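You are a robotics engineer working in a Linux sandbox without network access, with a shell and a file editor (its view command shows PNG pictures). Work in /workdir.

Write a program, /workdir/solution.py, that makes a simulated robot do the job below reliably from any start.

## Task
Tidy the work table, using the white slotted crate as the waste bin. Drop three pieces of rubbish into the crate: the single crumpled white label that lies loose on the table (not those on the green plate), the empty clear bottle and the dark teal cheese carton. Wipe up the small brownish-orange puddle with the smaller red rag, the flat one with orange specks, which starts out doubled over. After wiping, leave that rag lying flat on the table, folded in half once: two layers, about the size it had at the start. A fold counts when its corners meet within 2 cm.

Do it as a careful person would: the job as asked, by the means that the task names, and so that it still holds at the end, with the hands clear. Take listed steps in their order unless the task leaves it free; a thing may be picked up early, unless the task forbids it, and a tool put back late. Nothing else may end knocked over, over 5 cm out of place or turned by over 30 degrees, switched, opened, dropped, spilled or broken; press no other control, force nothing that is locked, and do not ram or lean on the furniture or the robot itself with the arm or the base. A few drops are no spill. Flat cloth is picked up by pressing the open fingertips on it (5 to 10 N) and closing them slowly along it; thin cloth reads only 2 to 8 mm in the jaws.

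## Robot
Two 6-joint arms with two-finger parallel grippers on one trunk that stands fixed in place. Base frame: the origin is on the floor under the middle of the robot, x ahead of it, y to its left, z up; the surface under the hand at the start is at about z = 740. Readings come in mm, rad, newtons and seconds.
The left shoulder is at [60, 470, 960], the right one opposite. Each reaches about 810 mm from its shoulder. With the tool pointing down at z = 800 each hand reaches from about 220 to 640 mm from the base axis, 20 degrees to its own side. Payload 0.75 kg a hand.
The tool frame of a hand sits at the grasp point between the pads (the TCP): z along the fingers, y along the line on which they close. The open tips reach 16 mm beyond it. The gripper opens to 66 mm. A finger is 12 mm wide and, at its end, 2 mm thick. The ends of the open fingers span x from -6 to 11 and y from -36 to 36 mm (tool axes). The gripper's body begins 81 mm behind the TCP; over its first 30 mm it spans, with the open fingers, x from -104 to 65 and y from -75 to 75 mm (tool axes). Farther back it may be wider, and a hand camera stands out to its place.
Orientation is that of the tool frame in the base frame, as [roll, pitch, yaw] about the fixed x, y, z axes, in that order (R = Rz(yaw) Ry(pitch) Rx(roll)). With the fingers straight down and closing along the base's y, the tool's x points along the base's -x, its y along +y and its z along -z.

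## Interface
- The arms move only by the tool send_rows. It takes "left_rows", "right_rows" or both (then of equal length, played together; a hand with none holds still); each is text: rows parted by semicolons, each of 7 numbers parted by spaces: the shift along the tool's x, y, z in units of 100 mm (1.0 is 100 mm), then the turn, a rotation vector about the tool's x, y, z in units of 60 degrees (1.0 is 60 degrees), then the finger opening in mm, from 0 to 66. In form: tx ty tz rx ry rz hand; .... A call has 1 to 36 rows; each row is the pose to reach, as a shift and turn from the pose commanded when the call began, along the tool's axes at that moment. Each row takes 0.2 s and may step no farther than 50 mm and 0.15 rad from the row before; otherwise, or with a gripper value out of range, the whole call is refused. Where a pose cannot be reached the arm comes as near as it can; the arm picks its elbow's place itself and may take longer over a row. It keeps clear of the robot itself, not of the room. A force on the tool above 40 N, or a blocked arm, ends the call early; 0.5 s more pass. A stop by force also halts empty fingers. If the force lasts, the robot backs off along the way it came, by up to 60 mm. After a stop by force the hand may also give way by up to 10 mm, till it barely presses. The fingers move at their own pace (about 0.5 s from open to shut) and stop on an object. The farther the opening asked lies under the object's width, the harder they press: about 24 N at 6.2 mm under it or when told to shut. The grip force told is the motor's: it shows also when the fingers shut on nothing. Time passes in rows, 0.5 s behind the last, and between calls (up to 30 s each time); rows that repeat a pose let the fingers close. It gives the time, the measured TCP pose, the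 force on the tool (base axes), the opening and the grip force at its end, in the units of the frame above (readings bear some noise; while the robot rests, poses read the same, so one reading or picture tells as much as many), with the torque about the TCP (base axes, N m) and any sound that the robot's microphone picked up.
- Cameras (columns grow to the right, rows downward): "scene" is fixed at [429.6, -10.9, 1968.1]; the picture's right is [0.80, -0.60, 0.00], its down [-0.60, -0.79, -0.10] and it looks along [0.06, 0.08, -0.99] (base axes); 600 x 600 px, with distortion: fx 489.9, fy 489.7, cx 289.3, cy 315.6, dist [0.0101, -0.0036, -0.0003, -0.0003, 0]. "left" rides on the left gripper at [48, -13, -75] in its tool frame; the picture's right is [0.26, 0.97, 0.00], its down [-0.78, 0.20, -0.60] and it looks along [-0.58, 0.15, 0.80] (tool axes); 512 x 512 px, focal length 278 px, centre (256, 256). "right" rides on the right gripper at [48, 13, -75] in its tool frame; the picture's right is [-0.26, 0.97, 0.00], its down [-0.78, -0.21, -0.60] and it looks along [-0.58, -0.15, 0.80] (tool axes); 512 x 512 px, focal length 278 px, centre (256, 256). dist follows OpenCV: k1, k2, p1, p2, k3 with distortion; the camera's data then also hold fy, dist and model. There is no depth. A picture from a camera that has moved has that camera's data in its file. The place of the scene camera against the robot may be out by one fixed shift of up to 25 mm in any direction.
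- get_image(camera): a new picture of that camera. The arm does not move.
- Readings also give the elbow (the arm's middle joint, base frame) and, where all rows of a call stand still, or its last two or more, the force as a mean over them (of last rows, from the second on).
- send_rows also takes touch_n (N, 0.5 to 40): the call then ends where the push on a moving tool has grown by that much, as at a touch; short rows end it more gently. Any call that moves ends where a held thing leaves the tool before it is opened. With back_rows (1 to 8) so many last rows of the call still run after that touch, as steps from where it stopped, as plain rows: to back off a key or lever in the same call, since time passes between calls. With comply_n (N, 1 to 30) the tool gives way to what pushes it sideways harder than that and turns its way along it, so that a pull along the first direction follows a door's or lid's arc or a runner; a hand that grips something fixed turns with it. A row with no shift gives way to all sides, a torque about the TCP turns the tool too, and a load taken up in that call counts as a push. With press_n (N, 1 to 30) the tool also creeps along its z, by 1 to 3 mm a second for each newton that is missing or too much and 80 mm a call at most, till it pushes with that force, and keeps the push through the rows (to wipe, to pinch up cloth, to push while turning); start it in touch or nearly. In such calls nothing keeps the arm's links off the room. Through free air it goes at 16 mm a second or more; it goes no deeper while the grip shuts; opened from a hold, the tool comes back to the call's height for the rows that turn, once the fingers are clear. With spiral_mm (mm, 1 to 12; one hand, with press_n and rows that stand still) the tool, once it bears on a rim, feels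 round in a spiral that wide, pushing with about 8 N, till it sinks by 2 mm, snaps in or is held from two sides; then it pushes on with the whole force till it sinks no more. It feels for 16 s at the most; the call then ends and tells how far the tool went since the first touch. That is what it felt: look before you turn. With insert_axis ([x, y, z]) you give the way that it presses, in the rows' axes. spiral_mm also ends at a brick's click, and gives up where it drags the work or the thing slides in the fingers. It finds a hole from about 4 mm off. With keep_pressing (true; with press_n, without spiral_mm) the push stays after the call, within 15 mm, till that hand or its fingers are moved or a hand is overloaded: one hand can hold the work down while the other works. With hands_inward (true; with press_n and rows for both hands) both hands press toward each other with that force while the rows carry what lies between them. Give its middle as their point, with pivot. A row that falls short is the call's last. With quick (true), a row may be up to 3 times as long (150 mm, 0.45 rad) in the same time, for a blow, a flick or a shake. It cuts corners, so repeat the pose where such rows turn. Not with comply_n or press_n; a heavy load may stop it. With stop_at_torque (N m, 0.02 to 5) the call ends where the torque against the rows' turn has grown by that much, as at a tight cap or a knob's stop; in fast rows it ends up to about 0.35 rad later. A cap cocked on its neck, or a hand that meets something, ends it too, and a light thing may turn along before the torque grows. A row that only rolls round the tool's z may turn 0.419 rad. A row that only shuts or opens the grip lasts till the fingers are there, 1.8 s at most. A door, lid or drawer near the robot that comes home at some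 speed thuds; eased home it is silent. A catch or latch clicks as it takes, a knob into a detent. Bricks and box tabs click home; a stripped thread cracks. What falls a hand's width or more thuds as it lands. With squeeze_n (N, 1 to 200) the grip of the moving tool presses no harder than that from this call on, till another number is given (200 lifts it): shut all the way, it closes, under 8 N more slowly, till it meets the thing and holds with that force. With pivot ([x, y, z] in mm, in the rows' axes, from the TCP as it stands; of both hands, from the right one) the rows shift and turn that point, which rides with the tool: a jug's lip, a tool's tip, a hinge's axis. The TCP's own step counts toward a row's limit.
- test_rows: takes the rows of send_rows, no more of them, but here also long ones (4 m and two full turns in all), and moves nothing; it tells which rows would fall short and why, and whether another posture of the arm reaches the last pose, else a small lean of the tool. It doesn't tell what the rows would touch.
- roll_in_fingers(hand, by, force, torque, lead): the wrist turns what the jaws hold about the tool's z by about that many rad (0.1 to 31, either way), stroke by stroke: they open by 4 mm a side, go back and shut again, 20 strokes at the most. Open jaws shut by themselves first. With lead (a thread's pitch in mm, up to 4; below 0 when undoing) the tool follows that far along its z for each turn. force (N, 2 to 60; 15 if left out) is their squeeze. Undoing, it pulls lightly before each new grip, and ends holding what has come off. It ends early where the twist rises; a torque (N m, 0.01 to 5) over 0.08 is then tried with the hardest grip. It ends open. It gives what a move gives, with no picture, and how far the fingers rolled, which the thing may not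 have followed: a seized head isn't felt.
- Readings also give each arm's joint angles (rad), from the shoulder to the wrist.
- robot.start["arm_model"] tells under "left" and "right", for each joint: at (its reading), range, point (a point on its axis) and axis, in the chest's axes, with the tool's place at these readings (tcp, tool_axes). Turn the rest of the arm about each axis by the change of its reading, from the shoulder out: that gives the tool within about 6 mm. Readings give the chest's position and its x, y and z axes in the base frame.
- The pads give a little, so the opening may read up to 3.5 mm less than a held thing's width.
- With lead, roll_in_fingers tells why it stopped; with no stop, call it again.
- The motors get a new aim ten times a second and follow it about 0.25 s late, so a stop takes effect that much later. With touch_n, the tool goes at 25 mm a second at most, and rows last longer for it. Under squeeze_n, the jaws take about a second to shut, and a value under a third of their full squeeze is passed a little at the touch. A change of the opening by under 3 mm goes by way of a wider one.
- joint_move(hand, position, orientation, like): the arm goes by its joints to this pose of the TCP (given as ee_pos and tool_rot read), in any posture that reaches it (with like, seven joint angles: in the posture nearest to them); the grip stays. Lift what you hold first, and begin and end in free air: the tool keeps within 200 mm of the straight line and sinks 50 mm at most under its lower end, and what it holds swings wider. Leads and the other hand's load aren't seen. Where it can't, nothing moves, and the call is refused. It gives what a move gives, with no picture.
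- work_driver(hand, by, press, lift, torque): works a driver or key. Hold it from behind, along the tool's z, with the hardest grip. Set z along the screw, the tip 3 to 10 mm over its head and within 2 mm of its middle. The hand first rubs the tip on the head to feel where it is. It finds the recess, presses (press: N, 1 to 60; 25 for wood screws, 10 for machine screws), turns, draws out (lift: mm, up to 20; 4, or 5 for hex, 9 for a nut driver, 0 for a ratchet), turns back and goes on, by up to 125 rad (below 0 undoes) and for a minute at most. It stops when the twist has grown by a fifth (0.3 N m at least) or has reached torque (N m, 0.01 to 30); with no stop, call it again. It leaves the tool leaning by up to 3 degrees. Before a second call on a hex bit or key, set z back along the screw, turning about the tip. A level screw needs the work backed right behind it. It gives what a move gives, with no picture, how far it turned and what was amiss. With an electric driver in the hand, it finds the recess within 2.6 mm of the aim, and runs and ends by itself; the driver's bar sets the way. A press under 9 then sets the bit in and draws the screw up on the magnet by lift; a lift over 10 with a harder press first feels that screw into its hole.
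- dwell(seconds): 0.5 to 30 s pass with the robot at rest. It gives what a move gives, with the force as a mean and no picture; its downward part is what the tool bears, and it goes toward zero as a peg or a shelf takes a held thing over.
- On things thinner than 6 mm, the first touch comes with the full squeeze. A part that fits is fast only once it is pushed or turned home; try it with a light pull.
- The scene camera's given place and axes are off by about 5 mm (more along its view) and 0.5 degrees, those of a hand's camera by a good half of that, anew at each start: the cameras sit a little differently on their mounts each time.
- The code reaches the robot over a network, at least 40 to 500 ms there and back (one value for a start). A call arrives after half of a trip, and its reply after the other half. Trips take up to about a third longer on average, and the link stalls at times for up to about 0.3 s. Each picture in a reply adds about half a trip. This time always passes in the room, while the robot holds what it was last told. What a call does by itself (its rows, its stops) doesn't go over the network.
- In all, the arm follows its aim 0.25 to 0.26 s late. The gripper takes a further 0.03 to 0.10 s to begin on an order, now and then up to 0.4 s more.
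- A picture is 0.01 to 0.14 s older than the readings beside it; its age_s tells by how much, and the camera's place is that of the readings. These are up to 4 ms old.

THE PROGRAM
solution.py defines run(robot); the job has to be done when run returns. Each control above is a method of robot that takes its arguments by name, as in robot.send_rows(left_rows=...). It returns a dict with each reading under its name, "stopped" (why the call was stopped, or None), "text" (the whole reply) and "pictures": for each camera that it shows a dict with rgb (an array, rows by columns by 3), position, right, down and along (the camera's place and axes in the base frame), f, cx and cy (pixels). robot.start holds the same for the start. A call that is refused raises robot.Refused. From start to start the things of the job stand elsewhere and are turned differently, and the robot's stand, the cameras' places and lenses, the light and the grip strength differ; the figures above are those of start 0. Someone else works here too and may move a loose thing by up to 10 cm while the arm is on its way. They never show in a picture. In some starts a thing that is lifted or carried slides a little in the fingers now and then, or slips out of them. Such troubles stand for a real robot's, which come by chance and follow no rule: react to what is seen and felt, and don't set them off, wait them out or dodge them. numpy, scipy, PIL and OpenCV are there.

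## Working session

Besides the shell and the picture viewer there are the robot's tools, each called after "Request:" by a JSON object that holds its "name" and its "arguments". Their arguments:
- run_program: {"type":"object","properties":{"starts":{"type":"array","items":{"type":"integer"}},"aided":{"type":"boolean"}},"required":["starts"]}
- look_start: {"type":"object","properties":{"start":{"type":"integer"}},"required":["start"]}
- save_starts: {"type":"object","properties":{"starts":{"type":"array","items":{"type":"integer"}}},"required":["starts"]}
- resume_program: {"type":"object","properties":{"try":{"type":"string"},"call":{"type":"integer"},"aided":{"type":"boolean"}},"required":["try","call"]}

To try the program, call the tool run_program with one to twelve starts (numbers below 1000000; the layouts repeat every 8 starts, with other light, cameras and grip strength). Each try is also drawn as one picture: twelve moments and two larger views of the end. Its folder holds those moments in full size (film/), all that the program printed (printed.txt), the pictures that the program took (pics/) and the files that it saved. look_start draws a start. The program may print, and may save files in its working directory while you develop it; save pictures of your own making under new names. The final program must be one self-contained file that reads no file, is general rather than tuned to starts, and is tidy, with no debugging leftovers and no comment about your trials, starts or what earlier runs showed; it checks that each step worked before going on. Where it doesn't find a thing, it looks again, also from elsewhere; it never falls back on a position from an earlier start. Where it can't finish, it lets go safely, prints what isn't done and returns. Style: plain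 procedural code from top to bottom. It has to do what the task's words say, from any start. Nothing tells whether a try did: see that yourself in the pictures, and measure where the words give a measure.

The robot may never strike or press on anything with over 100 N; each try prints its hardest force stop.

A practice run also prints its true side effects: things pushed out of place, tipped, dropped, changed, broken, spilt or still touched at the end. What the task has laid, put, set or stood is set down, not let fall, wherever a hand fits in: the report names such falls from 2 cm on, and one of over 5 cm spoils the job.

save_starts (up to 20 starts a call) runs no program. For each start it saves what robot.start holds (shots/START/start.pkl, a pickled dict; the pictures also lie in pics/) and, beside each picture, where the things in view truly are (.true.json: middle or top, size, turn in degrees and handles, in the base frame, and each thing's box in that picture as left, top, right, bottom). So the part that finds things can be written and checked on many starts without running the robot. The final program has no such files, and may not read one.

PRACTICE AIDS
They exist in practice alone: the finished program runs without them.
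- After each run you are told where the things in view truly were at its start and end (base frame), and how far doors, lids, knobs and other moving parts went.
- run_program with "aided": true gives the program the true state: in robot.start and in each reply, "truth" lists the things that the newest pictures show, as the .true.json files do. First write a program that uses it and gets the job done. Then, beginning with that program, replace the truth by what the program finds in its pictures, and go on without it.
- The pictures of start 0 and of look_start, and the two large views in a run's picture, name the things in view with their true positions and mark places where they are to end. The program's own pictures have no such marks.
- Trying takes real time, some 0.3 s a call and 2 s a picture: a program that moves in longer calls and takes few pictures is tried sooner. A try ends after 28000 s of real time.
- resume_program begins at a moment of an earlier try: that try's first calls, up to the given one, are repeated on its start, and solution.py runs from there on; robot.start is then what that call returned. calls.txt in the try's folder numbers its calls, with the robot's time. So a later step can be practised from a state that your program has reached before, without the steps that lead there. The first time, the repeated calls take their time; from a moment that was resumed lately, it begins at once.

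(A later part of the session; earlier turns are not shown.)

View /workdir/v/a.png

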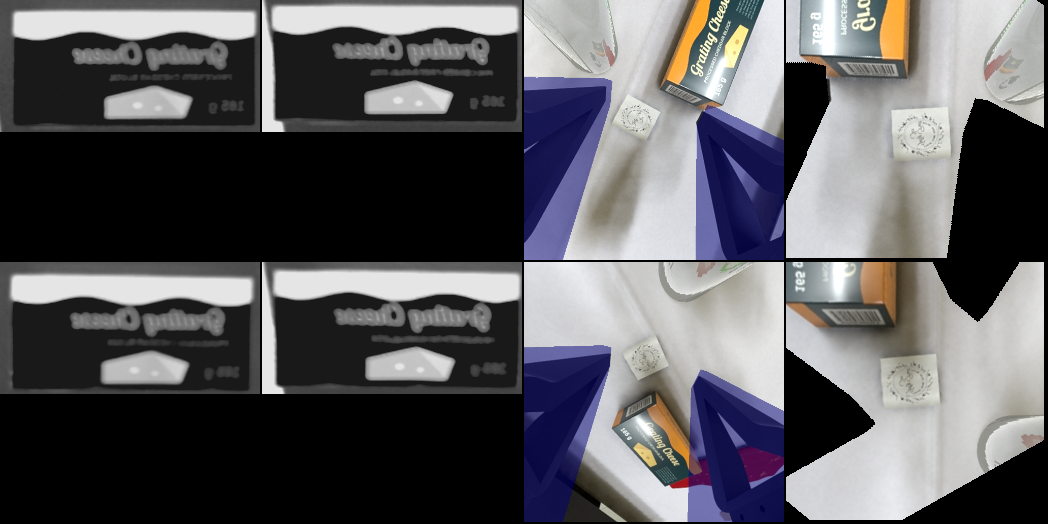

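```bash
cd /workdir && wc -l p_*.py x.py dbg.py off.py && cat p_motion.py
```

```text
  375 p_job.py
  251 p_motion.py
  212 p_rag.py
  105 p_things.py
  260 p_vision.py
   23 x.py
   45 dbg.py
   44 off.py
 1315 total
"""Tidy the work table: bin the rubbish, wipe up the puddle, leave the rag folded.

Lengths are in mm and angles in degrees, in the robot's base frame. A pose is a 4 x 4 matrix.
"""
import itertools

import cv2
import numpy as np
from scipy.optimize import least_squares
from scipy.spatial.transform import Rotation

TABLE = 740.0
TIP = 16.0                      # the fingertips lie this far beyond the TCP
OPEN = 66.0
UPPER_ARM, FOREARM, HAND = 305.8, 300.0, 200.0
JOINT_LOW = np.radians([-170, -85, 12, -100, 14, -170])
JOINT_HIGH = np.radians([170, 80.5, 162, 100, 124, 170])
CRATE, CRATE_INSIDE = (461.0, 323.0), (415.0, 280.0)        # sides of its rim and of its floor
CRATE_FLOOR, CRATE_TOP, CARTON_TOP, BOTTLE_TOP = TABLE + np.array([6, 145, 35, 157])
PULL_SHARE = 0.58               # how far along the fold the upper layer is pinched
CARTON = (122.0, 58.0)
SAFE = 955.0                    # a hand at this height passes over all on the table
STAND_EDGE = 188.0              # the robot's own stand overhangs the table this far
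WORK_MIDDLE, WORK_HALF = np.array([430.0, 90.0]), (270, 440)
CRATE_AREA_MIDDLE, CRATE_AREA_HALF = np.array([650.0, 200.0]), (260, 420)
DOWN = np.array([0.0, 0.0, -1.0])

STATE = {}                      # the robot, its last reply, and what is known of each arm
KNOWN = {}                      # where the things are


class Trouble(Exception):
    """A step cannot be done."""


# ---------------------------------------------------------------- geometry

def heading(angle):
    return np.array([np.cos(np.radians(angle)), np.sin(np.radians(angle))])


def bearing(vector):
    return np.degrees(np.arctan2(vector[1], vector[0]))


def wrap(angle, period=360):
    return (angle + period / 2) % period - period / 2


def length(vector):
    return float(np.linalg.norm(vector))


def turning(vector):
    return Rotation.from_rotvec(vector, degrees=True).as_matrix()


def make_pose(point, axes):
    pose = np.eye(4)
    pose[:3, :3], pose[:3, 3] = axes, point
    return pose


def pose_at(xy, z, yaw, lean=(0, 0)):
    """Fingers down, hand camera looking along `yaw`; the fingers then lean along the vector `lean`."""
    axes = turning([lean[1], -lean[0], 0]) @ turning([0, 0, yaw]) @ np.diag([-1.0, 1.0, -1.0])
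    return make_pose([xy[0], xy[1], z], axes)


def shifted(pose, xy=(0, 0), z=0):
    return make_pose(pose[:3, 3] + [xy[0], xy[1], z], pose[:3, :3])


def joints(hand, pose):
    """Waist, upper arm, elbow and wrist angles for a pose, or None where the arm cannot take it."""
    axes = STATE[hand]['twist'].T @ pose[:3, :3]
    x, y, z = pose[:3, 3] - HAND * axes[:, 2] - STATE[hand]['shoulder']
    cosine = (x * x + y * y + z * z - UPPER_ARM ** 2 - FOREARM ** 2) / (2 * UPPER_ARM * FOREARM)
    if abs(cosine) > np.cos(JOINT_LOW[2]):
        return None
    bend = np.arccos(cosine)
    upper = np.arctan2(np.hypot(x, y), z) - np.arctan2(FOREARM * np.sin(bend), UPPER_ARM + FOREARM * cosine)
    waist = np.arctan2(y, x)
    wrist = Rotation.from_euler('ZY', [waist, upper + bend]).inv() * Rotation.from_matrix(axes)
    angles = np.r_[waist, upper, bend, wrist.as_euler('ZYZ')]
    return angles if np.all((angles > JOINT_LOW) & (angles < JOINT_HIGH)) else None


def pose_of_joints(hand, angles):
    waist, upper, bend = angles[:3]
    forearm = Rotation.from_euler('ZY', [waist, upper + bend])
    tool = forearm * Rotation.from_euler('ZYZ', angles[3:])
    point = (Rotation.from_euler('ZY', [waist, upper]).apply([0, 0, UPPER_ARM])
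             + forearm.apply([0, 0, FOREARM]) + tool.apply([0, 0, HAND]))
    return make_pose(STATE[hand]['shoulder'] + point, STATE[hand]['twist'] @ tool.as_matrix())


def outward(hand, xy):
    return bearing(np.asarray(xy) - STATE[hand]['shoulder'][:2])


def can_reach(hand, pose, spare):
    """Whether the arm can take the pose, and one a little farther out and lower too."""
    farther = shifted(pose, spare * heading(outward(hand, pose[:2, 3])), -spare)
    return joints(hand, pose) is not None and joints(hand, farther) is not None


def within_reach(hand, xy, z, yaw, spare=14):
    """The pose at this place with the least outward lean that leaves some reach to spare."""
    for lean in range(0, 56, 2):
        pose = pose_at(xy, z, yaw, lean * heading(outward(hand, xy)))
        if can_reach(hand, pose, spare):
            return pose
    return None


# ---------------------------------------------------------------- motion

def begin(robot):
    STATE.update(robot=robot, reply=robot.start, white={})
    KNOWN.clear()
    KNOWN['binned'] = []
    for hand in ('left', 'right'):
        shoulder = np.add(robot.start['chest position'], robot.start['arm_model'][hand]['point'][1])
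        STATE[hand] = {'shoulder': shoulder, 'twist': np.eye(3), 'mount': np.zeros(3), 'lag': np.zeros(3),
                       'grip': width(hand), 'brightest': 0}
        STATE[hand]['aim'] = measured(hand)


def measured(hand):
    axes = Rotation.from_euler('xyz', STATE['reply'][hand + '_tool_rot']).as_matrix()
    return make_pose(STATE['reply'][hand + '_ee_pos'], STATE[hand]['twist'] @ axes)


def place(hand):
    return np.array(STATE['reply'][hand + '_ee_pos'])


def width(hand):
    return STATE['reply'][hand + '_grip_width']


def aim(hand):
    return STATE[hand]['aim']


def play(hand, poses, grip=None, hold=0, **options):
    """Send the hand through the poses while the fingers go to `grip`. True if nothing stopped it."""
    arm = STATE[hand]
    grips = np.linspace(arm['grip'], arm['grip'] if grip is None else grip, len(poses) + 1)[1:]
    steps = list(zip(poses, grips)) + [(poses[-1], grips[-1])] * hold
    sunk = 0.0
    for first in range(0, len(steps), 24):
        batch = [(shifted(pose, z=sunk), opening) for pose, opening in steps[first:first + 24]]
        axes = arm['twist'].T @ arm['aim'][:3, :3]
        rows = [np.r_[axes.T @ (pose - arm['aim'])[:3, 3] / 100,
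                      Rotation.from_matrix(arm['aim'][:3, :3].T @ pose[:3, :3]).as_rotvec(degrees=True) / 60,
                      np.clip(opening, 0, OPEN)] for pose, opening in batch]
        if 'press_n' in options:
            options['insert_axis'] = (axes.T @ DOWN).tolist()
        text = ';'.join(' '.join(f'{value:.5f}' for value in row) for row in rows)
        reply = STATE['reply'] = STATE['robot'].send_rows(**{hand + '_rows': text}, **options)
        arm['aim'], arm['grip'] = batch[-1]
        if reply['stopped'] or 'out of reach' in reply['text']:
            arm['aim'] = measured(hand)
            return False
        if 'press_n' in options:
            creep = place(hand)[2] - 16 - arm['aim'][2, 3]      # pressing leaves the aim under the hand
            arm['aim'], sunk = shifted(arm['aim'], z=creep), sunk + creep
    return True


def slide(hand, goal, grip=None, step=30, rows=1, **options):
    """Move in a straight line, at most `step` mm a row."""
    start = aim(hand)
    shift = (goal - start)[:3, 3]
    turn = Rotation.from_matrix(goal[:3, :3] @ start[:3, :3].T).as_rotvec(degrees=True)
    count = int(np.ceil(max(rows, length(shift) / step, length(turn) / 7)))
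    poses = [make_pose(start[:3, 3] + share * shift, turning(share * turn) @ start[:3, :3])
             for share in np.arange(1, count + 1) / count]
    return play(hand, poses, grip, **options)


def nudge(hand, xy=(0, 0), z=0, **options):
    return slide(hand, shifted(aim(hand), xy, z), **options)


def swing(hand, goal, grip=None, step=40):
    """Move through free air by the joints, no lower than the straight line."""
    first, last = joints(hand, aim(hand)), joints(hand, goal)
    if first is None or last is None:
        return slide(hand, goal, grip, step)
    for count in range(1, 200):
        poses = [aim(hand)]
        for share in np.arange(1, count + 1) / count:
            pose = pose_of_joints(hand, first + share * (last - first))
            poses.append(shifted(pose, z=max(0, aim(hand)[2, 3] * (1 - share) + goal[2, 3] * share - pose[2, 3])))
        if all(length((b - a)[:3, 3]) < step and length((b - a)[:3, :3]) < 0.19 for a, b in zip(poses, poses[1:])):
            break
    return play(hand, poses[1:], grip)


def settle(hand, point, across=1.5, upright=4):
    """The soft joints trail their aim: move the aim until the readings show the point."""
    for _ in range(5):
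        miss = point - place(hand)
        if abs(miss[2]) < upright:
            miss[2] = 0
            if length(miss) < across:
                return True
        if not nudge(hand, miss[:2], miss[2]):
            break
    return length(point - place(hand)) < 3 * upright


def press(hand, force):
    """Creep straight down until the fingertips bear with this force."""
    for turn in range(5):
        height = place(hand)[2]
        nudge(hand, rows=8, press_n=force)
        if turn and abs(place(hand)[2] - height) < 0.7:
            break


def rise(hand, height, **options):
    """Let off the sideways lag of the joints, then go straight up."""
    here = place(hand)
    slide(hand, make_pose([here[0], here[1], aim(hand)[2, 3]], aim(hand)[:3, :3]))
    return slide(hand, make_pose(here + [0, 0, height + 8], aim(hand)[:3, :3]), **options)


def tips_on(xy, z, yaw, lean=(0, 0)):
    """The pose that puts the middle of the fingertips at this place."""
    pose = pose_at(xy, z, yaw, lean)
    return make_pose(pose[:3, 3] - TIP * pose[:3, 2], pose[:3, :3])


def come_down(hand, pose, clearance, within=1.5):
    """Arrive this far above the pose. Coming in along the same slope each time, the joints trail alike."""
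    arm, out = STATE[hand], outward(hand, pose[:2, 3])
    run_in = -14 * heading(out) + 10 * heading(out + 90)
    for _ in range(4):
        goal = shifted(pose, arm['lag'][:2], clearance + arm['lag'][2])
        slide(hand, shifted(goal, run_in, 42))
        if not slide(hand, goal, step=15):
            return False
        miss = pose[:3, 3] + [0, 0, clearance] - place(hand)
        arm['lag'] = np.clip(arm['lag'] + miss, -16, 16)
        if length(miss[:2]) < within and abs(miss[2]) < 7:
            break
    return True
```

```bash
cd /workdir && cat p_vision.py p_things.py
```

```text
# ---------------------------------------------------------------- cameras

def look(camera):
    """Take a picture. Its colours are scaled so that the table's white is 1."""
    picture = STATE['robot'].get_image(camera=camera)['pictures'][camera]
    colours = np.float32(picture['rgb'])
    view = {'camera': camera, 'position': np.array(picture['position']),
            'axes': np.array([picture['right'], picture['down'], picture['along']]),
            'lens': np.array([[picture['f'], 0, picture['cx'] - 0.5],
                              [0, picture.get('fy', picture['f']), picture['cy'] - 0.5], [0, 0, 1]]),
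            'dist': np.array(picture.get('dist', np.zeros(5)), float), 'colours': colours}
    if camera != 'scene':
        view.update(tcp=place(camera), tool=STATE[camera]['twist'].T @ measured(camera)[:3, :3])
    if camera not in STATE['white']:
        samples = from_above(view, plot([430, 0], 230, 5)) if camera == 'scene' else colours[::4, ::4]
        samples = samples[np.isfinite(samples[..., 0])]
        darkest = samples.min(axis=1)
        STATE['white'][camera] = np.median(samples[darkest >= np.percentile(darkest, 70)], axis=0)
    view['colours'] = colours / STATE['white'][camera]
    if camera != 'scene':
        if width(camera) > OPEN - 1:
            STATE[camera]['brightest'] = np.maximum(STATE[camera]['brightest'], view['colours'].max(axis=2))
        hide_fingers(view, width(camera))
    return view


def hide_fingers(view, opening):
    tool = STATE[view['camera']]['twist'] @ view['tool']
    sections = ((TIP, (-7, 10), (-1, 4)), (-48, (-30, 20), (-1, 44)), (-76, (-60, -5), (-1, 50)))
    for side in (1, -1):
        corners = [[x, side * (opening / 2 + y), z] for z, xs, ys in sections for x in xs for y in ys]
        hull = cv2.convexHull(np.int32(pixels(view, view['tcp'] + corners @ tool.T)))
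        cv2.fillConvexPoly(view['colours'], hull, (np.nan,) * 3)


def stance(view):
    """Place and axes of the camera, put right by what has been learnt of its arm."""
    if view['camera'] == 'scene':
        return view['position'], view['axes']
    arm = STATE[view['camera']]
    lever = view['position'] - view['tcp'] + view['tool'] @ arm['mount']
    return view['tcp'] + arm['twist'] @ lever, view['axes'] @ arm['twist'].T


def pixels(view, points):
    position, axes = stance(view)
    x, y, depth = np.moveaxis((points - position) @ axes.T, -1, 0)
    depth = np.where(depth > 10, depth, np.nan)
    x, y = x / depth, y / depth
    square = x * x + y * y
    scale = 1 + square * (view['dist'][0] + square * view['dist'][1])
    return np.stack([x * scale, y * scale], axis=-1) * np.diag(view['lens'])[:2] + view['lens'][:2, 2]


def plot(middle, half, step, angle=0):
    """A grid of places round `middle`. Its columns run along the heading `angle`."""
    half = np.broadcast_to(half, 2)
    along, across = np.meshgrid(np.arange(-half[0], half[0], step), np.arange(-half[1], half[1], step))
    return middle + along[..., None] * heading(angle) + across[..., None] * heading(angle + 90)


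def from_above(view, grid, z=TABLE):
    """The colours that the view has at the grid's places at height z; NaN outside the picture."""
    points = np.dstack([grid, np.broadcast_to(z, grid.shape[:2])])
    where = np.nan_to_num(pixels(view, points), nan=-9).clip(-9, 9999).astype(np.float32)
    return cv2.remap(view['colours'], where, None, cv2.INTER_LINEAR, borderValue=(np.nan,) * 3)


def blur(image, sigma):
    """Smooth the part of the image that was seen."""
    seen = np.isfinite(image)
    total, weight = (cv2.GaussianBlur(np.float32(part), (0, 0), sigma) for part in (np.nan_to_num(image), seen))
    return np.where(seen, total / (weight + 1e-6), np.nan).astype(np.float32)


def disc(radius):
    return cv2.getStructuringElement(cv2.MORPH_ELLIPSE, (2 * int(radius) + 1,) * 2)


def grown(mask, radius):
    """The mask grown by so many cells, or shrunk if the radius is negative."""
    return (cv2.dilate if radius > 0 else cv2.erode)(np.uint8(mask), disc(abs(radius))) > 0


def patches(mask, grid):
    """The mask's connected parts with their holes filled, largest first."""
    cell = length(grid[0, 1] - grid[0, 0]) ** 2
    found = []
    for contour in cv2.findContours(np.uint8(mask), cv2.RETR_EXTERNAL, cv2.CHAIN_APPROX_NONE)[0]:
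        if len(contour) > 8:
            inside = cv2.drawContours(np.zeros(mask.shape, np.uint8), [contour], 0, 1, -1) > 0
            outline = np.float32(grid[contour[:, 0, 1], contour[:, 0, 0]])
            middle, sides, angle = cv2.minAreaRect(outline)
            found.append({'mask': inside, 'outline': outline, 'area': inside.sum() * cell,
                          'middle': np.array(middle), 'centre': grid[inside].mean(axis=0),
                          'long': max(sides), 'short': min(sides),
                          'angle': angle if sides[0] > sides[1] else angle + 90})
    return sorted(found, key=lambda patch: -patch['area'])


def surround(patch, step, inner, outer):
    """The mask of the band between these two distances from a patch."""
    distance = step * cv2.distanceTransform(np.uint8(~patch['mask']), cv2.DIST_L2, 3)
    return (distance > inner) & (distance < outer)


def watch_pose(hand, xy, z, height, yaw):
    """The pose that shows a place, clear of the fingers, from a camera that high above it."""
    out = heading(outward(hand, xy))
    for lean in range(0, 56, 2):
        axes = pose_at(xy, z, yaw, lean * out)[:3, :3]
        sight = axes @ [-0.135, 0, 1]
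        pose = make_pose(np.r_[xy, z] + sight * height / sight[2] - axes @ [48, 0, -75], axes)
        if can_reach(hand, pose, 10):
            return pose
    return None


def across_picture(hand, xy, angle):
    """The outward yaw that lays a line of this heading across the hand camera's picture."""
    out = outward(hand, xy)
    return out + wrap(angle + (105 if hand == 'right' else 75) - out, 180)


def find_fingertips(view):
    """Learn how the camera sits on its mount from the open fingertips, which are dark in all its pictures."""
    arm = STATE[view['camera']]
    finger = grown(grown(blur(arm['brightest'], 0.8) < 0.55, -1), 1)
    rows, columns = np.nonzero(finger)
    dark = np.c_[columns, rows]
    tips = view['tcp'] + np.array([[6, -OPEN / 2, TIP], [6, OPEN / 2, TIP]]) @ (arm['twist'] @ view['tool']).T
    seen = []
    for expected, inward in zip(pixels(view, tips), (1, -1)):
        near = dark[np.linalg.norm(dark - expected, axis=1) < 36]
        if not 150 < len(near) < 2600:
            return False
        seen.append(near[np.argmax(near @ [0.7 * inward, -1])])

    def miss(mount):
        arm['mount'] = mount
        return np.r_[(pixels(view, tips) - seen).ravel(), 0.3 * mount]

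    fit = least_squares(miss, np.zeros(3))
    good = np.abs(fit.fun[:4]).max() < 4 and length(fit.x) < 13
    arm['mount'] = fit.x if good else np.zeros(3)
    return good


def level(hand, views, grid, z, shade):
    """Learn the hand's true tilt from two views of something flat: a tilt strains one against the other."""
    arm = STATE[hand]
    before = arm['twist']
    frame = complex(*(grid[0, 1] - grid[0, 0]))
    for _ in range(3):
        first, second = (np.nan_to_num(shade(from_above(view, grid, z))) for view in views)
        shift = cv2.phaseCorrelate(blur(first, 2), blur(second, 2))[0]
        warp = np.float32([[1, 0, shift[0]], [0, 1, shift[1]]])
        try:
            match, warp = cv2.findTransformECC(first, second, warp, cv2.MOTION_AFFINE, (3, 80, 1e-6), None, 5)
        except cv2.error:
            match = 0
            break
        one, other = (stance(view)[0] for view in views)
        strain = complex(warp[0, 0] - warp[1, 1], warp[0, 1] + warp[1, 0]) * frame / frame.conjugate()
        tilt = np.degrees(1) * strain * ((one[2] + other[2]) / 2 - np.mean(z)) / complex(*(other - one)[:2])
        arm['twist'] = turning([tilt.imag, -tilt.real, 0]) @ arm['twist']
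    if match < 0.85 or arm['twist'][2, 2] < np.cos(np.radians(9)):
        arm['twist'] = before
        return False
    arm['aim'] = make_pose(arm['aim'][:3, 3], arm['twist'] @ before.T @ arm['aim'][:3, :3])
    return True


# ---------------------------------------------------------------- rag and puddle

def redness(colours):
    return (colours[..., 0] - colours[..., 1:].max(axis=-1)) / (colours[..., 0] + 0.1)


def tan(colours):
    return (colours[..., 0] - colours[..., 2]) / (colours[..., 0] + 0.1)


def find_rag(view, middle, half):
    """Flat red rags, smallest first: the outline, and the end and heading of the straight, folded edge."""
    grid = plot(middle, half, 1.5 if view['camera'] == 'scene' else 0.75)
    colours = from_above(view, grid, TABLE + 3)
    found = []
    for patch in patches(grown(grown(redness(colours) > 0.4, -2), 2), grid):
        if 7000 < patch['area'] < 24000 and 150 < patch['long'] < 260 and patch['short'] < 125:
            outline = patch['outline']
            sides = []
            for angle in (patch['angle'], patch['angle'] + 180):
                depth = outline @ heading(angle - 90)
                sides.append((outline[depth < depth.min() + 6], angle))
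            edge, angle = max(sides, key=lambda side: len(side[0]))
            line = cv2.fitLine(edge, cv2.DIST_HUBER, 0, 0.01, 0.01).ravel()
            angle += wrap(bearing(line) - angle, 180)
            along, across = heading(angle), heading(angle - 90)
            origin = line[2:] + along * ((outline - line[2:]) @ along).min()
            found.append(dict(patch, angle=angle, along=along, across=across, origin=origin, z=TABLE + 3))
    return sorted(found, key=lambda rag: rag['area'])


def bare(colours):
    """Where the colours are those of the bare table, in light or in shade."""
    return (np.ptp(colours, axis=-1) < 0.1) & (colours.min(axis=-1) > 0.55)


def find_puddle(view, middle, half):
    """Small brownish patches that have bare table round them, nearest first."""
    step = 1.5 if view['camera'] == 'scene' else 0.75
    grid = plot(middle, half, step)
    colours = blur(from_above(view, grid), 1)
    wet = (tan(colours) > 0.09) & (redness(colours) > -0.02) & (redness(colours) < 0.25) & (colours[..., 1] > 0.35)
    found = []
    for patch in patches(grown(grown(grown(wet, 3 / step), -5 / step), 2 / step), grid):
        if 500 < patch['area'] < 4000 and patch['long'] < 90:
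            if bare(colours)[surround(patch, step, 6, 14)].mean() > 0.6:
                found.append(dict(patch, z=TABLE))
    return sorted(found, key=lambda patch: length(patch['middle'] - middle))


def flap_edge(view, rag):
    """The free edge of the upper layer, which shows as a thin dark line: rows of x, y along the fold."""
    half = rag['long'] / 2
    grid = plot(rag['origin'] + half * rag['along'] + 65 * rag['across'], [half + 8, 45], 0.5, rag['angle'])
    colours = from_above(view, grid, TABLE + 3)
    cloth = grown(redness(colours) > 0.2, -5)
    speck = grown(redness(blur(colours, 1)) < np.median(redness(colours)[cloth]) - 0.05, 2)
    weight = np.float32(cloth & ~speck)
    light = weight * np.log(np.nan_to_num(colours[..., 0]) + 0.02)
    wide, thin = (cv2.GaussianBlur(light, (0, 0), 3, sigmaY=sigma)
                  / (cv2.GaussianBlur(weight, (0, 0), 3, sigmaY=sigma) + 1e-3) for sigma in (6, 1.2))
    score = np.clip((wide - thin) * weight, -0.01, 0.03)
    steps = np.zeros(score.shape, int)
    total = score[:, 0]
    for column in range(1, score.shape[1]):
        options = np.stack([np.r_[-9, total[:-1]] - 0.003, total, np.r_[total[1:], -9] - 0.003])
        steps[:, column], total = options.argmax(axis=0) - 1, options.max(axis=0) + score[:, column]
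    row, edge = int(total.argmax()), []
    for column in range(score.shape[1] - 1, -1, -1):
        if cloth[row, column]:
            edge.append(grid[row, column])
        row += steps[row, column]
    return np.array(edge[::-1])


def drift(old, new, spot, z, shade):
    """How far what lies round a spot is in the new view from where the old one has it; None if unlike."""
    around, near = (blur(shade(from_above(view, plot(spot, half, 0.5), z)), 1.5)
                    for view, half in ((old, 95), (new, 60)))
    seen = grown(np.isfinite(near), -3)
    if seen.sum() < 5000:
        return None
    cost = cv2.matchTemplate(np.nan_to_num(around), np.nan_to_num(near), cv2.TM_SQDIFF, mask=np.float32(seen))
    least, _, where, _ = cv2.minMaxLoc(cost / seen.sum())
    return 35 - 0.5 * np.array(where) if least < 0.3 * near[seen].var() else None


# ---------------------------------------------------------------- crate and rubbish

def beyond(points, middle, angle, sides):
    """How far the points lie outside a rectangle; negative inside."""
    offset = np.asarray(points)[..., :2] - middle
    return np.maximum(abs(offset @ heading(angle)) - sides[0] / 2, abs(offset @ heading(angle + 90)) - sides[1] / 2)


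def find_crate(view, middle, half):
    """The crate, by its rim: a thin rectangle that is a little bluer than all round it."""
    grid = plot(middle, np.add(half, 280), 3.0)
    colours = blur(from_above(view, grid, CRATE_TOP), 1)
    blue = (colours[..., 2] - colours[..., :2].mean(axis=-1)) / (colours.mean(axis=-1) + 0.1)
    blue = np.where(colours.min(axis=-1) > 0.3, blue, -0.05).clip(-0.05, 0.1)
    ridge = cv2.morphologyEx(np.float32(blue), cv2.MORPH_TOPHAT, disc(5)).clip(0, 0.025) / 0.025
    best = {'score': 0}
    for angle in np.arange(0, 180, 1.5):
        outside = beyond(plot(np.zeros(2), 300, 3.0), 0, angle, CRATE)
        rim, border = (outside > -14) & (outside < 0), (outside > 2) & (outside < 16)
        score = cv2.filter2D(ridge, -1, np.float32(rim / rim.sum() - border / border.sum()),
                             borderType=cv2.BORDER_CONSTANT)
        if score.max() > best['score']:
            best = {'score': score.max(), 'middle': grid.reshape(-1, 2)[score.argmax()], 'angle': angle}
    return best if best['score'] > 0.16 else None


def find_hub(view, middle):
    """The yellowish boss in the middle of the crate's floor."""
    grid = plot(middle, 90, 1.0)
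    colours = blur(from_above(view, grid, CRATE_FLOOR), 1.5)
    if not np.isfinite(colours).any():
        return None
    for patch in patches(tan(colours) > np.nanmedian(tan(colours)) + 0.06, grid):
        if 13 < patch['short'] and patch['long'] < 32 and bare(colours)[surround(patch, 1.0, 6, 20)].mean() > 0.6:
            return patch['middle']
    return None


def print_shade(colours):
    return tan(colours).clip(-0.2, 0.6)


def find_carton(view, middle, half):
    """Boxes of the carton's size that are dark teal with some orange."""
    step = 1.5 if view['camera'] == 'scene' else 1.0
    grid = plot(middle, half, step)
    colours = from_above(view, grid, CARTON_TOP)
    red, green, blue = np.moveaxis(colours, -1, 0)
    teal = (np.minimum(green, blue) - red > 0.1 * green + 0.015) & (abs(blue - green) < 0.3 * green) & (green < 0.6)
    orange = (tan(colours) > 0.35) & (green > 0.42 * red) & (red > green) & (red > 0.45)
    found = [patch for patch in patches(grown(grown(grown(teal | orange, 4 / step), -9 / step), 5 / step), grid)
             if 95 < patch['long'] < 150 and 28 < patch['short'] < 85 and teal[patch['mask']].mean() > 0.15]
    if view['camera'] == 'scene':       # from afar the glossy teal turns grey, but the stripe shows
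        found += [patch for patch in patches(grown(grown(orange, -2), 2), grid)
                  if 70 < patch['long'] < 140 and patch['short'] < 50
                  and bare(colours)[surround(patch, step, 8, 40)].mean() > 0.3]
    return [dict(patch, z=CARTON_TOP) for patch in found]


def find_bottle(view, middle, half):
    """The round black caps of upright bottles that have no coloured drink in them."""
    step = 1.5 if view['camera'] == 'scene' else 0.75
    grid = plot(middle, half, step)
    colours = from_above(view, grid, BOTTLE_TOP - 5)
    found = []
    for limit in (0.3, 0.42, 0.52):
        black = (colours.max(axis=-1) < limit) & (np.ptp(colours, axis=-1) < 0.06)
        for patch in patches(grown(grown(black, -7 / step), 7 / step), grid):
            if patch['short'] < 28 or patch['long'] > 46 or np.isnan(colours[surround(patch, step, 0, 3)]).any():
                continue
            body = np.concatenate([from_above(view, plot(patch['middle'], 16, 4), TABLE + z) for z in (15, 45, 75)])
            near = np.r_[body[body.max(axis=-1) > limit], colours[surround(patch, step, 1, 5)][::6]]
            if np.mean(np.ptp(near, axis=-1) > 0.17) < 0.3 and black[surround(patch, step, 8, 30)].mean() < 0.1:
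                found.append(dict(patch, z=BOTTLE_TOP))
    return found


def find_label(view, middle, half):
    """Scraps of printed paper that lie alone on the smooth table, whose white is a little pinker."""
    grid = plot(middle, half, 1.0)
    colours = blur(from_above(view, grid, TABLE + 3), 0.6)
    bright = colours.mean(axis=-1) + 0.05
    pale = grown((np.ptp(colours, axis=-1) < 0.13) & (blur(bright, 1) > 0.33), -3)
    if view['camera'] == 'scene' or not pale.any():
        return []
    shade = np.where(pale, np.log(bright), np.nan)
    detail = blur(abs(blur(shade, 0.7) - blur(shade, 2.5)), 2)
    green = (colours[..., 1] - (colours[..., 0] + colours[..., 2]) / 2) / bright
    plate = grid[grown(green > 0.25, -3) & (colours[..., 1] > 0.35)]
    green = np.where(pale, blur(green, 1.5), np.median(green[pale]))
    green -= cv2.medianBlur(np.uint8(np.clip(128 + 2000 * green, 0, 255)), 91) / 2000 - 0.064
    found = []
    for patch in patches(grown(grown(grown(pale & (green > 0.008) | (detail > 0.022), 2), -5), 3), grid):
        inside = patch['mask']
        if not (150 < patch['area'] < 2400 and patch['long'] < 60 and patch['short'] > 11 and pale[inside].mean() > 0.9):
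            continue
        ring = detail[surround(patch, 1.0, 7, 22) & np.isfinite(bright)]
        busy, quiet = np.nanmean(detail[inside]), np.sum(ring < 0.009) / (len(ring) + 400)
        alone = quiet > 0.45 and np.isfinite(bright[surround(patch, 1.0, 0, 4)]).all()
        on_plate = np.sum(np.linalg.norm(plate - patch['middle'], axis=1) < 125) > 100
        if busy > 0.008 and green[inside].mean() > 0.004 and alone and not on_plate:
            found.append(dict(patch, z=TABLE + 3, score=min(busy, 0.02) * quiet * np.sqrt(patch['area'])))
    return sorted(found, key=lambda patch: -patch['score'])
```

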